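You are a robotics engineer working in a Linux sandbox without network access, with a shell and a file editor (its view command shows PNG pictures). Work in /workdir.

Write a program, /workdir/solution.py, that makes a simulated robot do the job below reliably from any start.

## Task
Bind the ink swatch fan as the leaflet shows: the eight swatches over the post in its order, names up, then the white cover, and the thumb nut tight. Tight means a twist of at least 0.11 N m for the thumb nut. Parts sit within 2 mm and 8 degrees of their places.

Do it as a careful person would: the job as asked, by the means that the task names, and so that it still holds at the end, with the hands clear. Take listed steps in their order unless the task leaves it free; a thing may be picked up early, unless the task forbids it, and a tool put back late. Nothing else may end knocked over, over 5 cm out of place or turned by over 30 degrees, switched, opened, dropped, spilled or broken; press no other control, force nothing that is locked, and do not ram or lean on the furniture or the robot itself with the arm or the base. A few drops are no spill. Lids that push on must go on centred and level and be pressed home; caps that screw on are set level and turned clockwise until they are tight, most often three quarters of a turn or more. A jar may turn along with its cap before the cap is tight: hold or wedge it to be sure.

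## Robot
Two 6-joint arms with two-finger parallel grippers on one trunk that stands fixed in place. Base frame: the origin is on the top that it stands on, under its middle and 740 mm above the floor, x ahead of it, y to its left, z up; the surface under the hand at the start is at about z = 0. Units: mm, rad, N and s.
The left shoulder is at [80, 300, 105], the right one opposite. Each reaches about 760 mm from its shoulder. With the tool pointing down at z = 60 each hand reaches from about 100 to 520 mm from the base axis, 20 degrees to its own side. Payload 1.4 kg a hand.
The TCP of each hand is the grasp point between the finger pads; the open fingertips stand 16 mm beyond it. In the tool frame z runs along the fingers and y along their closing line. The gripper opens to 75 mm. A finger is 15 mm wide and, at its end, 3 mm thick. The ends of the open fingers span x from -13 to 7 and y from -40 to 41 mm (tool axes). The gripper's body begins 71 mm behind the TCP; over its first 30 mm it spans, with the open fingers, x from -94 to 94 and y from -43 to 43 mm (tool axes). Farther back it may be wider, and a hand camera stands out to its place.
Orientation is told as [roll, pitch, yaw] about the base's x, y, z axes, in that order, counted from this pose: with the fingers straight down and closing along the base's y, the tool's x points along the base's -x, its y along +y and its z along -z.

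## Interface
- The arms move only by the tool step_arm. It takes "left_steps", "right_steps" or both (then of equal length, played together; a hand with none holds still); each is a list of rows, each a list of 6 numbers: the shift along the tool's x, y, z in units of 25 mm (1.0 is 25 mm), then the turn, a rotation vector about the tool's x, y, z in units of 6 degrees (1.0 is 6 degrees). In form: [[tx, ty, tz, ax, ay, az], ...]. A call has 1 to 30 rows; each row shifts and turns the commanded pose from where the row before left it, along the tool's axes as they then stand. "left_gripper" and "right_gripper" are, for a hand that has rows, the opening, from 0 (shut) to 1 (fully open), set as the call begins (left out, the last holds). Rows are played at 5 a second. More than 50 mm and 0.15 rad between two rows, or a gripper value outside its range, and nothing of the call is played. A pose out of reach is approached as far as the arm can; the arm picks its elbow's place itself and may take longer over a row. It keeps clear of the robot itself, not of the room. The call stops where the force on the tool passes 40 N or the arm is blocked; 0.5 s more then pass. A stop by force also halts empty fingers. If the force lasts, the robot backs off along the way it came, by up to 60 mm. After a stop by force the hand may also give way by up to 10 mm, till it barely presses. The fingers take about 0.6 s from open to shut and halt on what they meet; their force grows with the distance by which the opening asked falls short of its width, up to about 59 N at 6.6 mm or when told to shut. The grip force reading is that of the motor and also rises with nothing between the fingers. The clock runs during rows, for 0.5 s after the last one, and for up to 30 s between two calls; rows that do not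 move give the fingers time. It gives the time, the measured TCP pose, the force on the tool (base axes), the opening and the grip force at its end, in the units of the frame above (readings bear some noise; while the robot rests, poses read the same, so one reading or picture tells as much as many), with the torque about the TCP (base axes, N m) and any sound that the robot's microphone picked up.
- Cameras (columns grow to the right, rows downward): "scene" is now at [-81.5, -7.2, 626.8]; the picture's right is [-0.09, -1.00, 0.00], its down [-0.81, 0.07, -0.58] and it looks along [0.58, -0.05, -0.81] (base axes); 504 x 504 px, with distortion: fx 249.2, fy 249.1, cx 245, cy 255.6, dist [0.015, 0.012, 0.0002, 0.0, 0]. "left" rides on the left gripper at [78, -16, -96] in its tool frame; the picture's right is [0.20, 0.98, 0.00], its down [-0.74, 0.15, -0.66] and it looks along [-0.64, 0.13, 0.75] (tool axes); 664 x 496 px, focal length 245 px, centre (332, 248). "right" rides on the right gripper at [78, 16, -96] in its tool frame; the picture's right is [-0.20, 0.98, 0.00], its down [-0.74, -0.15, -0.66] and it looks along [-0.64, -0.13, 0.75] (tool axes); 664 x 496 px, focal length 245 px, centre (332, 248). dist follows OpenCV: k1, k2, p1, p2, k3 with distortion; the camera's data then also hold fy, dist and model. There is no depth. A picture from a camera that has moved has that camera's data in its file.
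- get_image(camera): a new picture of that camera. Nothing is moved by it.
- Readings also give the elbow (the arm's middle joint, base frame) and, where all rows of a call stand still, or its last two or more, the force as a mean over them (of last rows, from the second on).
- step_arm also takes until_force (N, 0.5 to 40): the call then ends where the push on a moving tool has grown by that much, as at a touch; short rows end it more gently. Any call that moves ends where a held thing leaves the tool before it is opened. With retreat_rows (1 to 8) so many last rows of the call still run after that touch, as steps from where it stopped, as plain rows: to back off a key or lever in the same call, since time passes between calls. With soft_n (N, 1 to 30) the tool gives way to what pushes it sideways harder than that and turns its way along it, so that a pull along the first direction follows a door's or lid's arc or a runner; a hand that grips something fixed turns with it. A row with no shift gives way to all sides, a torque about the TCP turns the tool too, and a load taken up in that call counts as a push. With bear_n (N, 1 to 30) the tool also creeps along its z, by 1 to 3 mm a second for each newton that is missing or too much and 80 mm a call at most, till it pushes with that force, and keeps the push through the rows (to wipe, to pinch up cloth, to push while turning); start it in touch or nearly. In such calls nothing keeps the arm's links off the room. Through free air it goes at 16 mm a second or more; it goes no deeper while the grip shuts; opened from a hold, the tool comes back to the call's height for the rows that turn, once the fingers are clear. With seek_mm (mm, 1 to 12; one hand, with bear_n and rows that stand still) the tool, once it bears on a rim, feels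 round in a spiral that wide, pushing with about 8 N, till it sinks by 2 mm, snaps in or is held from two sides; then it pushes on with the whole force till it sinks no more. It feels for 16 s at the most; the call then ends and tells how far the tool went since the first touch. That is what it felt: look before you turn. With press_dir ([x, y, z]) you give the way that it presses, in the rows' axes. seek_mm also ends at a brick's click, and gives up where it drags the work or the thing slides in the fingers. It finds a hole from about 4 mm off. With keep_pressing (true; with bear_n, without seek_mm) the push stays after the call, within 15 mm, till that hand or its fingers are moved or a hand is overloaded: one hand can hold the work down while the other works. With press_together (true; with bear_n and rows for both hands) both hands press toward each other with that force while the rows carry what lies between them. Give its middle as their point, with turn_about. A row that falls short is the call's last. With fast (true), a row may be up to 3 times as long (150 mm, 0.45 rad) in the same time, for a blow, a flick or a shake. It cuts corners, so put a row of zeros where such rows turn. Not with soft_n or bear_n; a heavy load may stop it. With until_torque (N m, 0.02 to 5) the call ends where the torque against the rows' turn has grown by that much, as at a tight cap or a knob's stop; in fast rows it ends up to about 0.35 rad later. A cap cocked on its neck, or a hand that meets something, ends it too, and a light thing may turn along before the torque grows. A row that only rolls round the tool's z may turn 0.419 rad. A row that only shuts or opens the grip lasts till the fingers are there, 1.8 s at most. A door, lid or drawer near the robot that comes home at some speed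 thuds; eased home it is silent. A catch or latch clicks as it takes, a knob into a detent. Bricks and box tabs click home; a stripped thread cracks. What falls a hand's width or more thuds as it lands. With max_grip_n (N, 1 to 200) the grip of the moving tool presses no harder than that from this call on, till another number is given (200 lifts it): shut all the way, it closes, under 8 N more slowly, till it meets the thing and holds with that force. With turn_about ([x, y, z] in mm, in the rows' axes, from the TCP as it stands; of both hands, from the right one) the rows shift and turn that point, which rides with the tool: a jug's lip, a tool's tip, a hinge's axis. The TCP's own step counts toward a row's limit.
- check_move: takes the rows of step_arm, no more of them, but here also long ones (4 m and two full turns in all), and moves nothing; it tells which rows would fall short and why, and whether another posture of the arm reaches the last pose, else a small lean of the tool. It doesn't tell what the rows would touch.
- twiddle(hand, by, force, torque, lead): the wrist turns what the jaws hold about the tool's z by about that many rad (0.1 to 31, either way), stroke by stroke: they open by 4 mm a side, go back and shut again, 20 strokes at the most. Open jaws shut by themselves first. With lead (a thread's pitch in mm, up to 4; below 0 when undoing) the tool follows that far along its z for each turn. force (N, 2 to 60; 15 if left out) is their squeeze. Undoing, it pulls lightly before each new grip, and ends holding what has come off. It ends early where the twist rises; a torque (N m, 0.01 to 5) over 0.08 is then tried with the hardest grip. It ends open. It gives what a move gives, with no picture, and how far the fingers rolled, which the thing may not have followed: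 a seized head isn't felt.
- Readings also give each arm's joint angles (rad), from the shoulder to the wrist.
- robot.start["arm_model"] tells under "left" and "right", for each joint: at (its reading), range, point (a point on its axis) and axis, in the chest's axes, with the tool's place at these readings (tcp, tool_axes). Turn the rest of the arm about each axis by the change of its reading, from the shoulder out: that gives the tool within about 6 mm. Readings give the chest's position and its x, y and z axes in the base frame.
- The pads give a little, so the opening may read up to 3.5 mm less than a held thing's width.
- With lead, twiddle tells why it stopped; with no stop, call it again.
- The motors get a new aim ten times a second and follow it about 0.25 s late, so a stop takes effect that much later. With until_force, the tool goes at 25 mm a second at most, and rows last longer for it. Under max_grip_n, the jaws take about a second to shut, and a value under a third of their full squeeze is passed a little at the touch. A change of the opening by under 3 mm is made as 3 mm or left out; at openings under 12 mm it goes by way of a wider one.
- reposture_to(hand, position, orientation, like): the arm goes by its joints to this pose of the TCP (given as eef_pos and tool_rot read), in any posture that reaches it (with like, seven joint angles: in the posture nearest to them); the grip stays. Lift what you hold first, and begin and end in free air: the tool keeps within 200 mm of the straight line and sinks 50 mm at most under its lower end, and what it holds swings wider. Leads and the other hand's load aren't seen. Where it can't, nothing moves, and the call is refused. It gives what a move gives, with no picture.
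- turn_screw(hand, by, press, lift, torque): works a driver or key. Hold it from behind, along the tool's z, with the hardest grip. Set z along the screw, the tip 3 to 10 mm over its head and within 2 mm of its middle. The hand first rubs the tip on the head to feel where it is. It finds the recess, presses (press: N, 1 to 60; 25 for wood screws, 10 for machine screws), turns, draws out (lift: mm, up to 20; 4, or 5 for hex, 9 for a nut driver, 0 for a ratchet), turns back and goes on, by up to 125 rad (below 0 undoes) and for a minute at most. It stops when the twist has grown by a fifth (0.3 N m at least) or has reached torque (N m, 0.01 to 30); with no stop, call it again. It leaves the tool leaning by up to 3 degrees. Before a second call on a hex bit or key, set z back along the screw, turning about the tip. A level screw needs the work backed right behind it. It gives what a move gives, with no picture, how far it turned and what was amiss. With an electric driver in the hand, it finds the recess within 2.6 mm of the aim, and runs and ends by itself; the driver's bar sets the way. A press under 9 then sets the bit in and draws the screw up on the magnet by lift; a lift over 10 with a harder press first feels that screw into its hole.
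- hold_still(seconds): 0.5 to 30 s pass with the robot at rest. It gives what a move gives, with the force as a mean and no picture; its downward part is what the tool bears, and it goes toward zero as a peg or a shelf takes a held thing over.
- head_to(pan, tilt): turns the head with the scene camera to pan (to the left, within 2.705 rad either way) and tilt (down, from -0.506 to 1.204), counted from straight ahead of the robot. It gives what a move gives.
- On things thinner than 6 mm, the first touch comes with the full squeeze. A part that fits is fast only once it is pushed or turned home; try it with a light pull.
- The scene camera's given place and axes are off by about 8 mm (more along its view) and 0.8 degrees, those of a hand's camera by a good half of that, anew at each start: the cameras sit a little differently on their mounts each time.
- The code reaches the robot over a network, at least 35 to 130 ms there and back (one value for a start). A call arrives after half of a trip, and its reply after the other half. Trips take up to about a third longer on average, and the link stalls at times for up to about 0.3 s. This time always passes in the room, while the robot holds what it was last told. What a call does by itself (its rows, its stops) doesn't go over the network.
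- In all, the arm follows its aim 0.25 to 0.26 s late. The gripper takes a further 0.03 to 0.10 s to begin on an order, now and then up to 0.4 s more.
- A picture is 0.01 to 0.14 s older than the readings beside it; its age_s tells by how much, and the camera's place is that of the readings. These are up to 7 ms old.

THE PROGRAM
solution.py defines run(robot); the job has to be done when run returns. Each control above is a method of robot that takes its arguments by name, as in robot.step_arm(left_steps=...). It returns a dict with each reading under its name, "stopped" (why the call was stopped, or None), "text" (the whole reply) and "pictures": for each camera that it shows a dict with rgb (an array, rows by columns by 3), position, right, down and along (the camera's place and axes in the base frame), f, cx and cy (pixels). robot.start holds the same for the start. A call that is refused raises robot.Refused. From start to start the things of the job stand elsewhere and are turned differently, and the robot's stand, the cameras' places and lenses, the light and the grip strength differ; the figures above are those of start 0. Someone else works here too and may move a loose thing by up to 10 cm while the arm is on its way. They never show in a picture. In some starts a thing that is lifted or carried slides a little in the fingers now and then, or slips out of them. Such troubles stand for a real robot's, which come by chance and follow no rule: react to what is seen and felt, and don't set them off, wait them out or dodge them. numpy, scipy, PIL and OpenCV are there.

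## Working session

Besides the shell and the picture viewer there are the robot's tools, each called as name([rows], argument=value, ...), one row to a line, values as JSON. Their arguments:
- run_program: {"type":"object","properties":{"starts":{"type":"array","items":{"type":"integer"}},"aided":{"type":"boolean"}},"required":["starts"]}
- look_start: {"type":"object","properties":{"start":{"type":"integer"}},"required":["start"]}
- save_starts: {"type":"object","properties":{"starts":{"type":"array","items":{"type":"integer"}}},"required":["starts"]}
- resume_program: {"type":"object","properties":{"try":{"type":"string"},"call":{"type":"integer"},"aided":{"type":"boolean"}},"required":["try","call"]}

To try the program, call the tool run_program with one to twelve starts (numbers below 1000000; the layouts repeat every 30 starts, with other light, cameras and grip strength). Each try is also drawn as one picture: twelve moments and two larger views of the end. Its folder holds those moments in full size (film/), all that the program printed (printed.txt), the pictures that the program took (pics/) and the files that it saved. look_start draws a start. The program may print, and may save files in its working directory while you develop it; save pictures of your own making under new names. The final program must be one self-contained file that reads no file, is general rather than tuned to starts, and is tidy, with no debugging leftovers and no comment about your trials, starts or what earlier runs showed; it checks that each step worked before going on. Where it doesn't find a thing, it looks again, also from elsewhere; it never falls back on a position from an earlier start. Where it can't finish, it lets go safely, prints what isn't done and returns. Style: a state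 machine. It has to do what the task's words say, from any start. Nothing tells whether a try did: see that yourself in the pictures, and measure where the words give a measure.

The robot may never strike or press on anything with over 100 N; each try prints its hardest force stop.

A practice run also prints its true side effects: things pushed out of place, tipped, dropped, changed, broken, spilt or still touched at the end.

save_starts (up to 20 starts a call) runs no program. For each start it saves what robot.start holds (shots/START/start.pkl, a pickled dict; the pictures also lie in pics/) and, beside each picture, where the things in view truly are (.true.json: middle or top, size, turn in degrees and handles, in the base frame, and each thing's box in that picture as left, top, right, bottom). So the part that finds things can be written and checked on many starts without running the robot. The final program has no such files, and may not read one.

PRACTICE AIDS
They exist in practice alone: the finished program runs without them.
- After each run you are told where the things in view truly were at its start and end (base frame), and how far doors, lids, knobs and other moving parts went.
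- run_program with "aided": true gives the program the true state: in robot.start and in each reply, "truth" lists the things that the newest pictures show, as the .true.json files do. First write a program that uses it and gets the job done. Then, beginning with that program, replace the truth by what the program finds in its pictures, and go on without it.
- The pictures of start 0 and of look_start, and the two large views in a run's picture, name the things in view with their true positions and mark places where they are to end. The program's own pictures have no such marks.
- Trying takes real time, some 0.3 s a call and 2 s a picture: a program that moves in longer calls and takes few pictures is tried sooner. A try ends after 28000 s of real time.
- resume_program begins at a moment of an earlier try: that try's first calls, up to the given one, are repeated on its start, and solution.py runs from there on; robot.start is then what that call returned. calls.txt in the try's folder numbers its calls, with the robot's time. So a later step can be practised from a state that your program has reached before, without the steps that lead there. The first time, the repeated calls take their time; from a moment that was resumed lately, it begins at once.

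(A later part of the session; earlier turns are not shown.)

```bash
cd /workdir && cat src/d_table.py
```

```text
# ---------------------------------------------------------------- what is on the table

PARTS = ORDER + ("nut",)
SURPRISE = floating(6, 1.5)                 # how far off a pose may be if its picture doesn't fit
ON_POST = spread(0.25, 0.25, 1, 0.2, 0.2, 0.1)
CLOSE_RANGE = 280.0
IN_HAND = spread(1.5, 0.3, 1.2, 0.5, 2, 0.5)    # a part between the pads, in the tool's axes
SLIPPED = spread(8, 0.5, 10, 8, 12, 1)


def pinched(held):
    """A held part's pose in the tool frame, centred between the pads and a plate squared to them."""
    frame = held.frame
    if held.name != "nut":
        side = frame[:3, 1] * np.sign(frame[1, 1])
        frame = nudge(frame, np.r_[0, 0, 0, np.cross(side, (0, 1, 0))])
    return shifted(frame, (0, -frame[1, 3], 0))


def settle(part):
    """Level a part that lies level on the table, the board or its rest; tells whether it does."""
    floors = np.array([0, BOARD_TOP, REST_TOP]) + part.shape.size[2]
    floor = floors[np.abs(floors - part.position[2]).argmin()]
    lean, gap = (10, 4) if part.name == "nut" else (2.5, 1.5)
    level = tilt_of(part.frame) < np.radians(lean) and abs(floor - part.position[2]) < gap
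    if level:
        part.frame = flat_pose(*part.position[:2], floor, yaw_of(part.frame))
    return level


def looks_right(view, part, match, occluders=()):
    return match.agreement >= 0.6 and colour_share(view, part, occluders) > 0.5


def refit(view, part, guesses, occluders):
    """Fit a part from several guesses at its pose and doubt: the best copy of it, with its match."""
    fits = []
    for frame, doubt in guesses:
        trial = part.at(frame, doubt)
        match_colours(view, [trial], doubt, False, occluders)
        fits.append((trial, fit_outlines(view, FIXED, [trial], 5, occluders)[1][part.name]))
        if fits[-1][1].agreement > 0.8:
            break
    return max(fits, key=lambda fit: fit[1].agreement)


class Sighting:
    """A fit of a hand camera's pose, and of the landmarks in its view, to a picture."""

    def __init__(self, view, tool, doubt, surprise, table, occluders):
        view.carrier, self.surprise = tool, surprise
        self.things = [thing.at(thing.frame) for thing in table.landmarks()
                       if view.sees(carry(thing.frame, thing.shape.points)).sum() > 10]
        landmarks = [thing for thing in self.things if thing.doubt is not ROUGHLY and not thing.leans]
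        if surprise.any():
            match_colours(view, [thing for thing in landmarks if thing.doubt is not FIXED],
                          doubt + surprise, True, occluders)
        self.remaining, self.matches = fit_outlines(view, doubt + surprise, landmarks, 8, occluders, tool)
        self.carrier = view.carrier
        self.total = hits, count = np.sum([(0, 0)] + [(match.hits, match.count) for match in self.matches.values()], 0)
        self.share = hits / max(count, 80) - 0.03 * surprise.any()


class Table:
    """The board with its jig, the parts that lie loose and those that are bound."""

    def __init__(self, jig):
        self.place_jig(jig)
        self.loose, self.bound = {}, []
        self.nut = None         # once it is on the post
        self.scores = {}        # of the finds that await a closer look
        self.rejected = []      # finds that a closer look didn't bear out

    def place_jig(self, jig):
        self.jig = flat_pose(*jig[:2, 3], BACK_TOP, yaw_of(jig))
        self.board = Thing("board", shifted(self.jig, (BOARD_TOP - BACK_TOP) * UP), lying(0.3, 0.05))
        self.fixtures = [Thing(name, shifted(self.jig, (REST_TOP - BACK_TOP) * UP), FIXED)
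                         for name in ("blocks", "bars")]
        self.back = Thing("back", self.jig, lying(0.2, 0.1))
        self.post = carry(self.jig, (HOLE_AT, 0, POST_TOP - BACK_TOP))

    @property
    def top(self):
        """The uppermost plate in the jig."""
        return self.bound[-1] if self.bound else self.back

    def solids(self):
        return [self.back, *self.bound, *self.loose.values()] + [self.nut] * bool(self.nut)

    def landmarks(self):
        return [self.board, *self.fixtures, self.top, *self.loose.values()] + [self.nut] * bool(self.nut)

    def behind_board(self, points):
        """How far points lie beyond the board's far edge, where the leaflet stands."""
        return (points - self.jig[:3, 3]) @ self.jig[:3, 1] * np.sign(self.jig[0, 1]) - BOARD_WIDTH / 2

    def heights(self, points, without=None):
        """The height of whatever stands at each point, with some room around it."""
        local = carry(inverse(self.jig), points)[..., :2]
        along, across = np.abs(local).T
        layers = [BOARD_TOP * ((along < BOARD_LENGTH / 2 + 2) & (across < BOARD_WIDTH / 2 + 2)),
                  REST_TOP * (np.abs(local[:, None] - BARS) < BAR_SIZE / 2 + 2).all(2).any(1),
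                  REST_TOP * ((np.abs(along - 55) < 12) & (across < 26)),
                  self.top.position[2] * ((along < 62) & (across < 21)),
                  POST_TOP * (np.hypot(local[:, 0] - HOLE_AT, across) < 7),
                  PIN_TOP * (np.hypot(local[:, 0] - PIN_AT[0], across - PIN_AT[1]) < 7),
                  np.clip((self.behind_board(points) - LEAFLET_GAP) / np.tan(LEAFLET_LEAN), 0, LEAFLET_HEIGHT)]
        layers += [thing.position[2] * thing.covers(points, 3)
                   for thing in self.loose.values() if thing.name != without]
        return np.max(layers, 0)

    def search(self, view, name, middle, reach, height):
        """The best place in a picture for a level part near a point: (score from 0 to 1, pose)."""
        points = grid(*(np.arange(at - span, at + span, CELL) for at, span in zip(middle, reach)), height)
        others = [thing for thing in self.solids() if thing.name != name]
        return search_plane(view, name, points, others + [thing for thing in self.rejected if thing.name == name])

    def find_missing(self, view):
        """Search a picture for the parts that aren't bound and whose places aren't known."""
        for name in sorted(PARTS[len(self.bound):], key=lambda name: name in PALE):
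            if name in self.loose and self.loose[name].doubt is not ROUGHLY:
                continue
            height = (BOARD_TOP if name == "nut" else REST_TOP) + SHAPES[name].size[2]
            score, frame = self.search(view, name, self.jig[:2, 3] - (48, 0), (222, 430), height)
            log("find", name, round(score, 2), frame[:2, 3])
            if score > self.scores.get(name, 0.3):
                self.scores[name] = score
                self.loose[name] = Thing(name, frame, ROUGHLY)

    def guesses(self, view, part):
        """Poses, with their doubts, at which a part may lie if it isn't quite where it was thought."""
        on_board = (np.abs(carry(inverse(self.jig), part.position)[:2]) + 15 < (BOARD_LENGTH / 2, BOARD_WIDTH / 2)).all()
        for floor in (BOARD_TOP,) + (REST_TOP,) * (part.name != "nut") + (0,) * (not on_board):
            yield flat_pose(*part.position[:2], floor + part.shape.size[2], yaw_of(part.frame)), lying(8, 6)
        yield part.frame, spread(8, 8, 8, 8, 8, 6)
        if part.name == PARTS[len(self.bound)] != "nut":
            for height in (BOARD_TOP + 6, REST_TOP + 6, POST_TOP - 10):
                score, frame = self.search(view, part.name, part.position, (90, 90), height)
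                if score > 0.2:
                    frame = frame if frame[:2, 0] @ part.frame[:2, 0] > 0 else frame @ HALF_TURN
                    yield frame, in_axes(frame, spread(6, 5, 6, 18, 10, 6))

    def doubt(self, name):
        if name in self.loose:
            self.loose[name].doubt = ROUGHLY

    def reject(self, name):
        self.scores.pop(name, None)
        if name in self.loose:
            self.rejected.append(self.loose.pop(name))

    def swap_pale(self):
        """The grey swatch and the cover have been taken for each other."""
        places = [self.loose.pop(name, None) for name in PALE]
        for name, place in zip(PALE[::-1], places):
            if place and name in PARTS[len(self.bound):]:
                self.loose[name] = Thing(name, place.frame, ROUGHLY)
                self.scores[name] = 1.0

    def scene_view(self, picture):
        """A later scene picture, lined up on the board."""
        view = View(picture)
        view.balance(self.board, self.solids())
        fit_outlines(view, floating(8, 0.8), [self.board.at(self.board.frame)], 8, self.solids())
        return view

    def accept(self, view, seat):
        """Count a part as bound if a picture shows it at its place."""
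        is_nut = seat.name == "nut"
        seen = seat.at(shifted(seat.frame, 5 * is_nut * UP), ON_POST if is_nut else lying(1, 1))
        _, matches = fit_outlines(view, FIXED, [seen], 5)
        shift, turned = np.split(twist_between(seat.frame, seen.frame), 2)
        log("accept", matches[seat.name].hits, matches[seat.name].count, colour_share(view, seen), is_nut or shows_print(view, seen), shift, np.degrees(turned))
        match = matches[seat.name]
        if not (match.hits > 0.5 * max(match.count, 50) and colour_share(view, seen) > (0.5 if is_nut else 0.85)
                and np.linalg.norm(shift[:2]) < 2.5 and abs(turned[2]) < np.radians(4)):
            return False
        if is_nut:
            self.nut = seen
            return True
        # A plate that is perched on the post or a pin leaves the outline of the one under it in view.
        rival, rival_match = refit(view, seat, self.perches(seat), ())
        if (rival_match.hits > match.hits and np.abs(rival.corners() - seen.corners()).max() > 8
                or shows_print(view, seen) != (seat.name != "cover")):
            return False
        seat.frame = flat_pose(*seen.position[:2], seat.position[2], yaw_of(seen.frame))
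        self.bound.append(seat)
        return True

    def perches(self, seat):
        """Poses, with their doubts, of a plate that has one end in the jig and the other on the post or a pin."""
        rise = POST_TOP - self.top.position[2]
        frames = [seat.frame @ pose((0, 0, 0.57 * rise), turn((0, end * rise / 105, 0))) for end in (-1, 1)]
        return [(frame, in_axes(frame, spread(8, 6, 3, 10, 4, 6))) for frame in frames]

    def observe(self, arm):
        """Take a hand picture and fit to it the load, the arm's error and the things in view."""
        view = arm.view()
        doubt = arm.error.advance(arm.joints)
        view.carrier = arm.tool
        view.balance(self.board, self.solids() + arm.loads)
        if arm.held:
            self.fit_load(arm, view)
        occluders = self.solids() + arm.loads
        fits = []
        for surprise in (0 * SURPRISE, SURPRISE):
            fits.append(Sighting(view, arm.tool, doubt, surprise, self, occluders))
            if fits[-1].share > 0.9:
                break
        best = max(fits, key=lambda fit: fit.share)
        view.carrier = best.carrier
        view.debug = dict(total=best.total, matches=best.matches, innovation=twist_between(arm.tool, view.carrier), tries=len(fits), things=best.things, joints=arm.joints, twist=twist_between(arm.read_pose, view.carrier), remaining=best.remaining, doubt=doubt, holes={})
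        if best.share < 0.5:
            return view
        view.seen.add("table")
        arm.error.learn(twist_between(arm.read_pose, view.carrier), doubt, best.surprise, best.remaining)
        for thing in best.things:
            match = best.matches.get(thing.name, Match(thing.shape))
            if self.nut and thing.name == "nut" and looks_right(view, thing, match):
                self.nut.frame = flat_pose(*self.post[:2], thing.position[2], 0)
                view.seen.add("nut")
            elif thing.name in self.loose and np.linalg.norm(thing.position - view.eye) < CLOSE_RANGE:
                self.update(view, thing, match, occluders)
        if "mixed up" in view.seen:
            self.swap_pale()
        return view

    def update(self, view, part, match, occluders):
        """Take in what a picture shows at a loose part's place."""
        stored = self.loose[part.name]
        if not looks_right(view, part, match, occluders):
            in_view = find_edges(view, stored, 1, occluders)[0]
            if len(in_view) < 0.5 * stored.shape.rim.sum() or stored.shape.ends[in_view].sum() < 10:
                return
            part, match = refit(view, stored, self.guesses(view, stored), occluders)
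            log("refit", part.name, match.hits, match.count, round(match.agreement, 2), looks_right(view, part, match, occluders), tw(twist_between(stored.frame, part.frame)))
        self.scores.pop(part.name, None)
        found = looks_right(view, part, match, occluders)
        part.doubt = CLOSELY if settle(part) else ABOUT
        if part.name != "nut":
            if found:
                self.read_face(view, part, occluders)
        elif not (found and part.doubt is CLOSELY):
            part = self.leaning_nut(view, stored) if len(self.bound) == len(ORDER) else None
            found = part is not None
        if found:
            self.loose[part.name] = part
            view.seen.add(part.name)
        else:
            self.doubt(stored.name)

    def leaning_nut(self, view, nut):
        """A stand-in for a nut that shows its colour but doesn't lie level; None if it isn't there."""
        middle = brass_patch(view, nut.position - NUT_HEAD / 2 * UP)
        if middle is None:
            return None
        ring = np.pad(round_edge(0, NUT_RADIUS + 3, 1, 36)[0], ((0, 0), (0, 1)))
        for _ in range(2):
            heights = self.heights(middle + ring, "nut")
            if not nut.leans:
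                sight = middle - view.eye
                middle = view.eye + sight * (heights.min() + NUT_RADIUS - view.eye[2]) / sight[2]
        slope = (heights - heights.mean()) @ ring
        return nut.at(flat_pose(*middle + NUT_HEAD / 2 * UP, np.arctan2(slope[1], slope[0])), LEANING)

    @staticmethod
    def read_face(view, plate, occluders):
        """Make sure that a swatch shows its name and the cover none, and weigh up the hole's end."""
        printed = shows_print(view, plate, occluders)
        view.debug["holes"][plate.name] = (printed, round(float(hole_evidence(view, plate, occluders)), 2))
        if plate.hole_known or printed == (plate.name != "cover"):
            clue = plate.hole_clue + hole_evidence(view, plate, occluders)
            plate.hole_clue = min(abs(clue), 1.0)
            if clue < 0:
                plate.frame = plate.frame @ HALF_TURN
        elif plate.name in PALE and printed == (plate.name == "cover"):
            view.seen.add("mixed up")

    @staticmethod
    def fit_load(arm, view):
        """Fit the held part, which may have slid or tipped between the pads."""
        close, tool = view.with_fingers(), view.carrier
        if arm.held.leans:
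            if brass_patch(close, carry(tool @ arm.held.frame, -NUT_HEAD / 2 * UP)) is not None:
                view.seen.add("load")
            return

        def fit(frame, doubt, reach):
            load = arm.held.at(frame, doubt)
            return load, fit_outlines(close, FIXED, [load], reach)[1][load.name]

        for slipped in (False, True):
            guess = arm.held.at(tool @ (arm.held.frame if slipped else pinched(arm.held)))
            doubt = in_axes(tool, IN_HAND)
            if slipped:
                slip = in_axes(tool if guess.name == "nut" else guess.frame, SLIPPED)
                match_colours(close, [guess], slip, False)
                doubt = doubt + slip / 9
            load, match = fit(guess.frame, doubt, 5)
            if not match.shows_bore:
                # A plate's end has an upper and a lower edge; the hole tells which one was matched.
                for other in [fit(load.frame @ pose((along, 0, 0)), doubt, 2) for along in (-2.5, 2.5)]:
                    if other[1].shows_bore and other[1].hits > match.hits - 4:
                        load, match = other
            view.load_match = match.hits, match.count, bool(match.shows_bore), round(float(colour_share(close, load)), 2)
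            if looks_right(close, load, match):
                arm.held.frame = inverse(close.carrier) @ load.frame
                view.seen.add("load")
                return


def survey(picture):
    """Map the table from a scene picture; None if the jig isn't in it."""
    view = View(picture)
    ahead = grid(np.arange(260.0, 380.0, 8), np.arange(-100.0, 100.0, 8), BOARD_TOP).reshape(-1, 3)
    view.board_colour = lit_colour(view.sample(view.project(ahead)))
    score, frame = search_plane(view, "back", grid(np.arange(140, 500, CELL), np.arange(-260, 260, CELL), BACK_TOP))
    if score < 0.3:
        return None
    back = Thing("back", frame, lying(3, 3))
    fit_outlines(view, FIXED, [back], 2)
    table = Table(back.frame)
    view.balance(table.board, [back])
    table.find_missing(view)
    for part in table.loose.values():
        part.doubt = lying(3, 3)
        fit_outlines(view, FIXED, [part], 3, table.solids())
    board = table.board.at(table.board.frame, lying(4, 2))
    parts = [thing.at(thing.frame, lying(5, 3)) for thing in table.loose.values()]
    things = [board, back, *parts]
    _, matches = fit_outlines(view, spread(0.02, 0.02, 12, 0.6, 0.6, 0.01), things, 5, things)
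    table.place_jig(board.frame)
    for part in parts:
        part.doubt = ABOUT if part.name != "nut" and matches[part.name].agreement > 0.7 else ROUGHLY
        table.loose[part.name] = part
    return table
```

```bash
cd /workdir && cat src/e_plan.py src/c_arm.py
```

```text
# ---------------------------------------------------------------- planning

TRAVEL_HEIGHT = 63.0        # of the fingertips and the load, over the post
THREADING_HOLD = 40.0       # where along a plate it is held for threading: beside its hole
PLAY, TIGHT_PLAY = 14.0, 7.0    # by how much the fingers open beyond a part
CRAMPED = 0.05              # what counts as the margin of a grasp with little room beside the fingers
DRAGGING_OPENING, DRAG = 12.0, 35.0
OPEN_BOARD = np.array([-80.0, 0.0])     # the free place before the jig, counted from it
PITCHES = np.radians([0, -8, -15, -22, -29])
CARRYING_PITCHES = np.radians([0, -15, -29, 15, 29])
ALL_ROUND = np.radians(np.arange(0, 360, 15))
FINGER_ENDS = np.array([(x, y, 16.0) for x in (-4.2, 7) for y in (-20, 20)])


def clear_opening(name, play=PLAY):
    return grip_width(name) + play


@functools.lru_cache(maxsize=None)
def gripper_points(width, opening):
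    """Points on the gripper's underside, from shut on a width to an opening."""
    fingers = [(x, side * y, z) for z in np.arange(16, -63, -6.0) for side in (1, -1)
               for x in np.linspace(-4.2 - 0.9 * (16 - z), 7 + 0.1 * (16 - z), 2 + int((16 - z) / 8))
               for y in (width / 2 + 1, opening / 2 + 3 + 0.25 * (16 - z))]
    body = grid(np.linspace(-98, 98, 17), np.linspace(-66, 66, 12), -60).reshape(-1, 3)
    return np.vstack([fingers, body])


def raised(tool, held=None):
    """The pose lifted to the height at which the hand travels."""
    points = carry(tool, FINGER_ENDS if held is None else np.vstack([FINGER_ENDS, held.corners()]))
    return shifted(tool, max(TRAVEL_HEIGHT - points[:, 2].min(), 0) * UP)


def setting_down(held, place):
    """The tool's pose that holds a part just over its place on the board."""
    tool = place @ inverse(held.frame)
    return shifted(tool, max(BOARD_TOP + 1 - carry(tool, FINGER_ENDS)[:, 2].min(), 0) * UP)


class Grasp:
    """A way for an arm to hold a part; yaw, pitch and the place along it are in the part's frame."""

    def __init__(self, arm, yaw, pitch, along, play=PLAY):
        self.arm, self.pitch, self.along, self.play = arm, pitch, along, play
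        self.key = (arm.side, yaw, pitch, along, play)
        self.spin = turn(yaw * UP) @ turn((0, pitch, 0)) @ TOOL_DOWN

    def tool(self, part):
        """The tool's pose on a part, with the fingers' ends a little past its middle."""
        middle = NUT_HEAD / 2 if part.name == "nut" else thickness(part.name) / 2
        return part.frame @ pose((self.along, 0, -middle) - self.spin @ (TIP - 3.2 * UP), self.spin)


class Planner:
    """Chooses how to take a part and, if need be, where to lay it out for a better hold."""

    def __init__(self, table, arms):
        self.table, self.arms = table, arms
        self.setbacks = collections.Counter()       # by part and grasp

    def reach_down(self, grasp, part):
        """The tool's pose for a grasp, as deep as what lies under the part lets the fingers go.

        Also gives the room that is left under the fingers' ends; below 0 if they stand short.
        """
        tool = grasp.tool(part)
        ends = carry(tool, FINGER_ENDS * (1, grip_width(part.name) / PLATE_WIDTH, 1))
        room = (ends[:, 2] - self.table.heights(ends, part.name)).min()
        return shifted(tool, max(-room, 0) * UP), room

    def clear(self, tool, name, opening=None):
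        """Whether the hand touches nothing at a pose, but for the named part."""
        opening = opening or clear_opening(name)
        points = carry(tool, gripper_points(min(grip_width(name), opening), opening))
        return (points[:, 2] > self.table.heights(points, name) - 1.5).all()

    def lookout(self, point, variant):
        """An arm and a pose from which its camera sees a point; each variant gives another view."""
        options = []
        for arm in self.arms:
            for back, pitch in itertools.product((0, 50, 100), PITCHES):
                over = arm.pointing(np.r_[point[:2], (105, 80, 130)[variant]], pitch, (0, 0.9, -0.9)[variant])
                tool = shifted(over, back * arm.pointing(point)[:3, 0])
                score = min(arm.solve(tool)[1], 0.2) + 0.2 * pitch - 0.001 * back
                options.append((score + 1e-5 * arm.outside * point[1] - (not self.clear(tool, "red")), arm, tool))
        return max(options, key=lambda option: option[0])[1:]

    def roll_range(self, arm):
        """The least and the greatest roll that an upright hand can take at the nut."""
        def furthest(rolls):
            free = [arm.solve(arm.pointing(self.table.post + 15 * UP, 0, roll))[1] > 0.08 for roll in rolls]
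            return rolls[max(np.argmin(free + [False]) - 1, 0)]

        return [furthest(side * np.arange(0.6, 1.85, 0.1)) for side in (-1, 1)]

    def freedom(self, grasp, part):
        """The arm's margin to its limits at and over a grasp; below 0 if the hand would collide."""
        margin = grasp.arm.solve(grasp.tool(part))[1]
        if margin < 0:
            return margin
        tool = self.reach_down(grasp, part)[0]
        hold = -carry(inverse(part.frame) @ tool, FINGER_ENDS)[:, 2].min()
        opening = clear_opening(part.name, grasp.play)
        if hold < 0.5 * part.shape.side or not self.clear(tool, part.name, opening):
            return -1.0
        if not self.clear(tool, part.name, opening + 8):
            margin = min(margin, CRAMPED)
        return min(margin, grasp.arm.solve(raised(tool))[1])

    def seat(self, name):
        """A part at its place in the jig."""
        base = self.table.jig @ pose((HOLE_AT * (name == "nut"), 0, 0))
        top = self.table.top.position[2] + SHAPES[name].size[2]
        return Thing(name, flat_pose(*base[:2, 3], top, yaw_of(base)), lying(0.6, 0.6), 1.0)

    def threading_grasps(self, name):
        """Holds that keep the hole in the camera's view, with their margins at the post."""
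        seat = self.seat(name)
        if name == "nut":
            margins = {arm: min(arm.solve(arm.pointing(seat.position + lift * UP, 0, roll))[1]
                                for roll in (-0.8, 0, 0.8) for lift in (0, 35)) for arm in self.arms}
            return [(margins[arm], Grasp(arm, yaw, 0, 0)) for arm in self.arms for yaw in ALL_ROUND]
        grasps = [Grasp(arm, np.pi, pitch, THREADING_HOLD) for arm in self.arms for pitch in PITCHES]
        rated = [(min(grasp.arm.solve(tool)[1] for tool in (grasp.tool(seat), raised(grasp.tool(seat)))),
                  grasp) for grasp in grasps]
        return [(margin, grasp) for margin, grasp in rated if margin > 0]

    def best(self, rated_grasps, part, least):
        """The grasp that suits a part best, of those with a margin of at least `least`."""
        best_score, best_grasp = -np.inf, None
        for margin, grasp in rated_grasps:
            if margin >= least:
                margin = min(margin, self.freedom(grasp, part))
            score = (min(margin, 0.25) - 0.25 * abs(grasp.pitch) - 0.001 * abs(grasp.along)
                     + 0.02 * grasp.play - 0.03 * self.setbacks[part.name, grasp.key])
            if margin >= least and score > best_score:
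                best_score, best_grasp = score, grasp
        return best_grasp

    def free_places(self, name):
        """Poses at which a part can lie on the bare board, those nearest the jig first."""
        jig, (length, width, height) = self.table.jig, SHAPES[name].size
        outline = grid(np.linspace(-length / 2 - 3, length / 2 + 3, 11),
                       np.linspace(-width / 2 - 6, width / 2 + 6, 5), 0).reshape(-1, 3)
        inner = (np.abs(outline[:, :2]) < (0.45 * length, 0.45 * width)).all(1)
        centres = carry(jig, grid(np.arange(-140, 141, 20.0), np.arange(-110, 111, 10.0), 0)).reshape(-1, 3)
        places = []
        for yaw in yaw_of(jig) + ALL_ROUND:
            points = centres[:, None] + outline @ turn(yaw * UP).T
            heights = self.table.heights(points.reshape(-1, 3), name).reshape(len(centres), -1)
            free = (heights <= BOARD_TOP).all(1) & (heights[:, inner] == BOARD_TOP).all(1)
            places += [flat_pose(*centre[:2], BOARD_TOP + height, yaw) for centre in centres[free]]
        return sorted(places, key=lambda place: np.linalg.norm(place[:2, 3] - jig[:2, 3] - OPEN_BOARD))

    def place_for(self, arm):
        """A free place where an arm can lay down its load as it holds it, or None."""
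        for place in self.free_places(arm.held.name):
            tool = setting_down(arm.held, place)
            if arm.solve(tool)[1] > 0.1 and self.clear(tool, arm.held.name):
                return place
        return None

    def plan(self, part):
        """A grasp and where to lay the part out, or None for straight to the post; else None."""
        threading = self.threading_grasps(part.name)
        yaws = ALL_ROUND if part.name == "nut" and not part.leans else (0, np.pi)
        holds = [0] if part.name == "nut" else (0, -20, 20, -35, 35, -49, 49)
        carrying = [Grasp(*choice) for choice in itertools.product(
            self.arms, yaws, CARRYING_PITCHES, holds, (PLAY, TIGHT_PLAY))]
        carrying = [(self.freedom(grasp, part), grasp) for grasp in carrying]
        for least in (0.15, 0.08, 0.03):
            grasp = not part.leans and self.best(threading, part, least)
            if grasp:
                return grasp, None
            if any(max([0] + [margin for margin, _ in rated]) < least for rated in (threading, carrying)):
                continue
            for place in self.free_places(part.name):
                laid = part.at(place)
                grasp = self.best(threading, laid, least) and self.best(carrying, laid, least)
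                if grasp:
                    return grasp, place
        return None

    def drag(self, part):
        """A way to drag a part by its top out of a place where it can't be taken: (arm, from, to), or None."""
        outline = carry(part.frame, part.shape.points[part.shape.rim] * (0.9, 0.8, 1) - part.shape.size[2] * UP)
        before = np.maximum(self.table.heights(outline, part.name), outline[:, 2])
        options = []
        for index, heading in enumerate(ALL_ROUND[::2]):
            shift = DRAG * turn((yaw_of(part.frame) + heading) * UP)[:, 0]
            shares = np.linspace(0, 1, 8)
            if any((self.table.heights(outline + share * shift, part.name) > before + 1).any() for share in shares):
                continue
            inwards = -np.linalg.norm((part.position + shift - self.table.jig[:3, 3])[:2] - OPEN_BOARD) / 500
            for arm, pitch, roll in itertools.product(self.arms, PITCHES[::2], (0, 0.9, -0.9)):
                start = arm.pointing(part.position, pitch, roll) @ pose(-TIP)
                start = shifted(start, (part.position[2] - carry(start, FINGER_ENDS)[:, 2].min()) * UP)
                end = shifted(start, shift)
                margin = min(arm.solve(tool)[1] for tool in (raised(start), start, end))
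                if margin > 0.05 and all(self.clear(shifted(start, share * shift), part.name, DRAGGING_OPENING)
                                         for share in shares):
                    score = min(margin, 0.2) + 0.2 * pitch + inwards - 0.1 * self.setbacks[part.name, index]
                    options.append((score, index, arm, start, end))
        if not options:
            return None
        _, index, *choice = max(options, key=lambda option: option[0])
        self.setbacks[part.name, index] += 1
        return choice

# ---------------------------------------------------------------- the arms

JOINTS = [0, 1, 3, 4, 5, 6]     # the places of the six real joints in the robot's lists
JOINT_FRICTION = np.array([6, 12, 12, 9, 7, 10]) * 1e-3   # how far a joint trails its command
MAX_LAG = 0.025                                           # how far it sags besides
NEAR_FOOT = np.array([(0, 0, 0), LEFT_CAMERA_AT * (1, 0, 1)])   # the TCP and the camera ...
FOOT_ROOM = np.array([145, 88])                                 # ... keep this far from the arm's foot


class Interrupted(Exception):
    """A step didn't go as meant."""


class Kinematics:
    """One arm's joint geometry, as the motors read it."""

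    def __init__(self, model, chest):
        self.rest = np.array(model["at"])[JOINTS]
        self.limits = np.array(model["range"])[JOINTS]
        self.points = np.array(model["point"])[JOINTS] + chest
        self.axes = np.array(model["axis"])[JOINTS]
        self.axes /= np.linalg.norm(self.axes, axis=1, keepdims=True)
        self.tool = pose(np.array(model["tcp"]) + chest, square_up(np.array(model["tool_axes"]).T))
        roll_point, roll_axis = self.points[5], self.axes[5]
        wrist = roll_point + roll_axis * ((self.points[4] - roll_point) @ roll_axis)
        self.wrist = carry(inverse(self.tool), wrist)
        outward = np.cross(self.axes[1], UP)
        plane = [(p - self.points[0]) @ outward + 1j * p[2] for p in (*self.points[1:4], wrist)]
        self.shoulder, self.links = plane[0], np.diff(plane)
        tool_z = self.tool[:3, 2]
        self.signs = np.sign([self.axes[0] @ UP, -1, -1, -1,
                              np.cross(self.axes[4], tool_z) @ self.axes[1], roll_axis @ tool_z])
        self.rest_angles = self.angles(self.tool)[0]

    def forward(self, joints):
        """The tool's pose, and each joint's axis and a point on it."""
        frame, points, axes = np.eye(4), [], []
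        for point, axis, angle in zip(self.points, self.axes, joints - self.rest):
            points.append(carry(frame, point))
            axes.append(frame[:3, :3] @ axis)
            spin = turn(axis * angle)
            frame = frame @ pose(point - spin @ point, spin)
        return frame @ self.tool, np.array(points), np.array(axes)

    def angles(self, tool):
        """Geometric angles of the six joints for a pose, and the elbow's bend."""
        wrist = carry(tool, self.wrist)
        radial = wrist[:2] - self.points[0, :2]
        heading = np.arctan2(radial[1], radial[0])
        x_axis, _, z_axis = tool[:3, :3].T @ turn(heading * UP)
        hand = np.angle(z_axis[0] + 1j * z_axis[2])
        upper, fore, last = np.abs(self.links)
        span = np.hypot(*radial) + 1j * wrist[2] - last * np.exp(1j * hand) - self.shoulder
        bend = np.arccos(np.clip((abs(span) ** 2 - upper ** 2 - fore ** 2) / (2 * upper * fore), -1, 1))
        lift = np.angle(span) + np.arctan2(fore * np.sin(bend), upper + fore * np.cos(bend))
        swing_axis = np.array([np.sin(hand), 0, -np.cos(hand)])
        roll = np.arctan2(np.cross(swing_axis, x_axis) @ z_axis, swing_axis @ x_axis)
        return np.array([heading, lift, -bend, hand - lift + bend, np.arcsin(z_axis[1]), roll]), bend

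    def solve(self, tool):
        """Joint angles for a pose, and their margin to a limit, the stretched arm or its own foot."""
        angles, bend = self.angles(tool)
        joints = self.rest + self.signs * wrap(angles - self.rest_angles)
        radii = np.linalg.norm((carry(tool, NEAR_FOOT) - self.points[0])[:, :2], axis=1)
        margins = np.r_[joints - self.limits[:, 0], self.limits[:, 1] - joints, (bend - 0.3) / 2,
                        (radii - FOOT_ROOM) / 150]
        return joints, margins.min()


class ReadingError:
    """Kalman filter for the twist from the tool's read pose to its true pose.

    The twist is a sum of effects that follow the posture, plus a rest that fades as the arm
    moves on, plus the joints' play.
    """

    REST = spread(2.5, 2.5, 2.0, 0.5, 0.5, 0.5)
    PLAY = spread(0.7, 0.7, 0.4, 0.08, 0.08, 0.12)

    def __init__(self, kinematics, joints):
        self.kinematics, self.joints = kinematics, joints
        count = self.effects(joints).shape[1]
        self.state = np.zeros(count)
        self.covariance = np.eye(count)
        self.covariance[-6:, -6:] = self.REST

    def effects(self, joints):
        tool, points, axes = self.kinematics.forward(joints)
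        tcp, outward = tool[:3, 3], np.cross(axes[1], UP)
        stretch = ((tcp - points[0]) @ outward - 330) / 120
        usual = np.array([-44 * outward - 239 * UP, -44 * outward - 199 * UP, -44 * outward])
        arms = np.array([*(tcp - points[3:] - usual), *np.zeros((8, 3)), *(tcp - points)])
        turns = np.radians([3.5 * axes[3], 2 * axes[4], 2.5 * axes[5], axes[1], axes[4], UP,
                            0.7 * outward, 0.7 * stretch * axes[1], *(0.5 * tool[:3, :3].T),
                            *(0.8 * axes)])
        shifts = np.array([*(7 * np.eye(3)), *(2 * tool[:3, :3].T), 4 * outward, 4 * axes[1],
                           3 * stretch * outward, 2 * stretch * UP])
        return np.block([[np.cross(turns, arms), turns], [shifts, 0 * shifts], [np.eye(6)]]).T

    def memory(self, joints):
        fade = np.ones(len(self.state))
        fade[-6:] = np.exp(-np.linalg.norm((joints - self.joints) * [2, 1, 1, 1, 1, 0.6]) / 1.2)
        return fade

    def twist(self, joints):
        return self.effects(joints) @ (self.state * self.memory(joints))

    def advance(self, joints):
        """Go on to a new posture; gives the doubt about the twist there."""
        fade = self.memory(joints)
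        self.joints, self.state = joints, self.state * fade
        self.covariance *= np.outer(fade, fade)
        self.covariance[-6:, -6:] += (1 - fade[-1] ** 2) * self.REST + 0.5 * self.PLAY
        effects = self.effects(joints)
        return effects @ self.covariance @ effects.T + 0.2 * self.PLAY

    def learn(self, twist, doubt, surprise, remaining):
        """Take in a measured twist; an unforeseen part of it goes to the rest that fades."""
        self.covariance[-6:, -6:] += surprise
        gain = self.covariance @ self.effects(self.joints).T @ np.linalg.inv(doubt + surprise)
        self.state += gain @ (twist - self.twist(self.joints))
        self.covariance -= gain @ (doubt + surprise - remaining) @ gain.T


class Arm:
    """One arm with its camera. Poses given to it and by it are true poses of the tool."""

    def __init__(self, robot, side):
        self.robot, self.side = robot, side
        self.take(robot.start)
        self.kinematics = Kinematics(robot.start["arm_model"][side],
                                     np.array(robot.start["chest position"]))
        self.command = self.read_pose
        self.lag = np.zeros(6)      # of the joints behind their command, friction aside
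        self.error = ReadingError(self.kinematics, self.joints)
        self.outside = 1 if side == "left" else -1
        mirror = np.array([1, self.outside, 1])
        self.nominal_mount = pose(LEFT_CAMERA_AT * mirror, square_up(
            LEFT_CAMERA_AXES * mirror[:, None] * (self.outside, 1, 1)))
        self.mount_twists = [measure_mount(robot.start["pictures"][side], self.nominal_mount)]
        self.held = None            # a Thing in the tool frame

    def reading(self, name):
        return self.reply[f"{self.side}_{name}"]

    def take(self, reply):
        self.reply = reply
        spin = Rotation.from_euler("xyz", self.reading("tool_rot")).as_matrix()
        self.read_pose = pose(self.reading("eef_pos"), spin @ TOOL_DOWN)

    @property
    def joints(self):
        return self.kinematics.solve(self.read_pose)[0]

    @property
    def tool(self):
        return nudge(self.read_pose, self.error.twist(self.joints))

    @property
    def opening(self):
        return self.reading("width")

    @property
    def loads(self):
        """What the hand holds, in the base frame: one thing or none."""
        return [self.held.at(self.tool @ self.held.frame)] if self.held else []

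    @property
    def mount(self):
        return nudge(pose(TIP), np.median(self.mount_twists, 0)) @ pose(-TIP) @ self.nominal_mount

    @property
    def camera(self):
        return self.tool @ self.mount

    def holds(self):
        """Whether the fingers press on something as wide as the part that they have taken."""
        return (self.held is not None and abs(self.opening - grip_width(self.held.name)) < 3
                and self.reading("grasp_force") > 5)

    def solve(self, tool):
        """Joint angles that bring the tool to a pose, and their margin."""
        joints, margin = self.kinematics.solve(tool)
        for _ in range(2):
            joints, margin = self.kinematics.solve(nudge(tool, -self.error.twist(joints)))
        return joints, margin

    def pointing(self, position, pitch=0.0, roll=0.0):
        """The tool's pose at a position, pointing down and outwards from this arm's base."""
        heading = np.arctan2(*(position[:2] - self.kinematics.points[0, :2])[::-1])
        return pose(position, turn(heading * UP) @ turn((0, pitch, 0)) @ turn(roll * UP) @ TOOL_DOWN)

    def posture(self, joints):
        return self.kinematics.forward(joints)[0]

    def play(self, frames, opening=None, **options):
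        """Command the read poses, one for each row."""
        rows = []
        for frame in frames:
            step = inverse(self.command) @ frame
            spin = Rotation.from_matrix(step[:3, :3]).as_rotvec(degrees=True)
            rows.append(np.r_[step[:3, 3] / 25, spin / 6].tolist())
            self.command = frame
        if opening is not None:
            options[f"{self.side}_gripper"] = opening / FULL_OPENING
        for first in range(0, len(rows), 30):
            self.take(self.robot.step_arm(**{f"{self.side}_steps": rows[first:first + 30]}, **options))
            if self.reply["stopped"]:
                self.command = self.read_pose
                raise Interrupted(self.reply["stopped"])

    def path(self, start, end, step, spin):
        """Poses on the straight line between two postures, turned as the joints would turn them."""
        first, last = self.posture(start), self.posture(end)
        count = 1 + int(max(np.linalg.norm(last[:3, 3] - first[:3, 3]) / step,
                            np.linalg.norm((end - start)[[0, 4, 5]]) / spin,
                            np.linalg.norm(twist_between(first, last)[3:]) / spin))
        return [pose(first[:3, 3] + share * (last[:3, 3] - first[:3, 3]),
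                     self.posture(start + share * (end - start))[:3, :3])
                for share in np.arange(1, count + 1) / count]

    def friction(self, tool):
        """How far the joints trail their command while the tool sinks."""
        low, high = (self.kinematics.solve(shifted(tool, dz * UP))[0] for dz in (-5, 5))
        return JOINT_FRICTION * np.r_[1, np.sign(low - high)[1:4], 1, 1]

    def route(self, targets, step, spin=0.1):
        joints, frames = self.kinematics.solve(self.command)[0], []
        for target in targets:
            frames += self.path(joints, target, step, spin)
            joints = target
        return frames

    def move(self, *tools, step=25.0, **options):
        """Go through the poses in straight lines."""
        self.play(self.route([self.solve(tool)[0] + self.lag for tool in tools], step), **options)

    def arrive(self, *tools, step=25.0, **options):
        """Go through the poses, and reach the last with every joint coming from the same side.

        So the joints' friction and play are the same each time, and their lag can be learned.
        """
        friction = self.friction(tools[-1])
        targets = [self.solve(tool)[0] + self.lag for tool in tools]
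        last_rows = [self.posture(targets[-1] + share * friction) for share in (-2.5, -0.5, 0.4, 0.8, 1, 1)]
        targets[-1] = targets[-1] - 2.5 * friction
        self.play(self.route(targets, step) + last_rows, **options)
        commanded = self.kinematics.solve(self.command)[0]
        change = np.clip(commanded - self.joints - friction - self.lag, -MAX_LAG, MAX_LAG)
        lag = self.lag + change * (0.9 if len(tools) > 1 else 0.45)
        self.lag = np.clip(lag, -MAX_LAG, MAX_LAG)
        # What the joints can't account for is a drift of the commanded pose as it is counted here.
        self.command = nudge(self.command, twist_between(self.posture(commanded),
                                                         self.posture(commanded + self.lag - lag)))

    def sink(self, tool, step=4.0, **options):
        """Go on downwards to a pose after arriving over it."""
        frames = self.route([self.solve(tool)[0] + self.lag + self.friction(tool)], step)
        self.play(frames + frames[-1:], **options)

    def follow(self, tools, **options):
        """Go along closely spaced poses, leading each joint by its friction."""
        targets = np.array([self.solve(tool)[0] for tool in tools])
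        lead = 0.7 * JOINT_FRICTION * np.tanh(np.gradient(targets, axis=0) / 0.002)
        self.play(self.route(targets + self.lag + lead, 25.0, 0.14), **options)

    def grip(self, opening, rows=3, **options):
        self.play([self.command] * rows, opening, **options)

    def view(self):
        """A new picture, from where the camera is thought to be."""
        picture = self.robot.get_image(camera=self.side)["pictures"][self.side]
        if len(self.mount_twists) < 3 and self.opening > FULL_OPENING - 0.5:
            self.mount_twists.append(measure_mount(picture, self.nominal_mount))
        view = View(picture, self.tool, self.mount)
        view.mask_gripper(self.opening)
        return view
```

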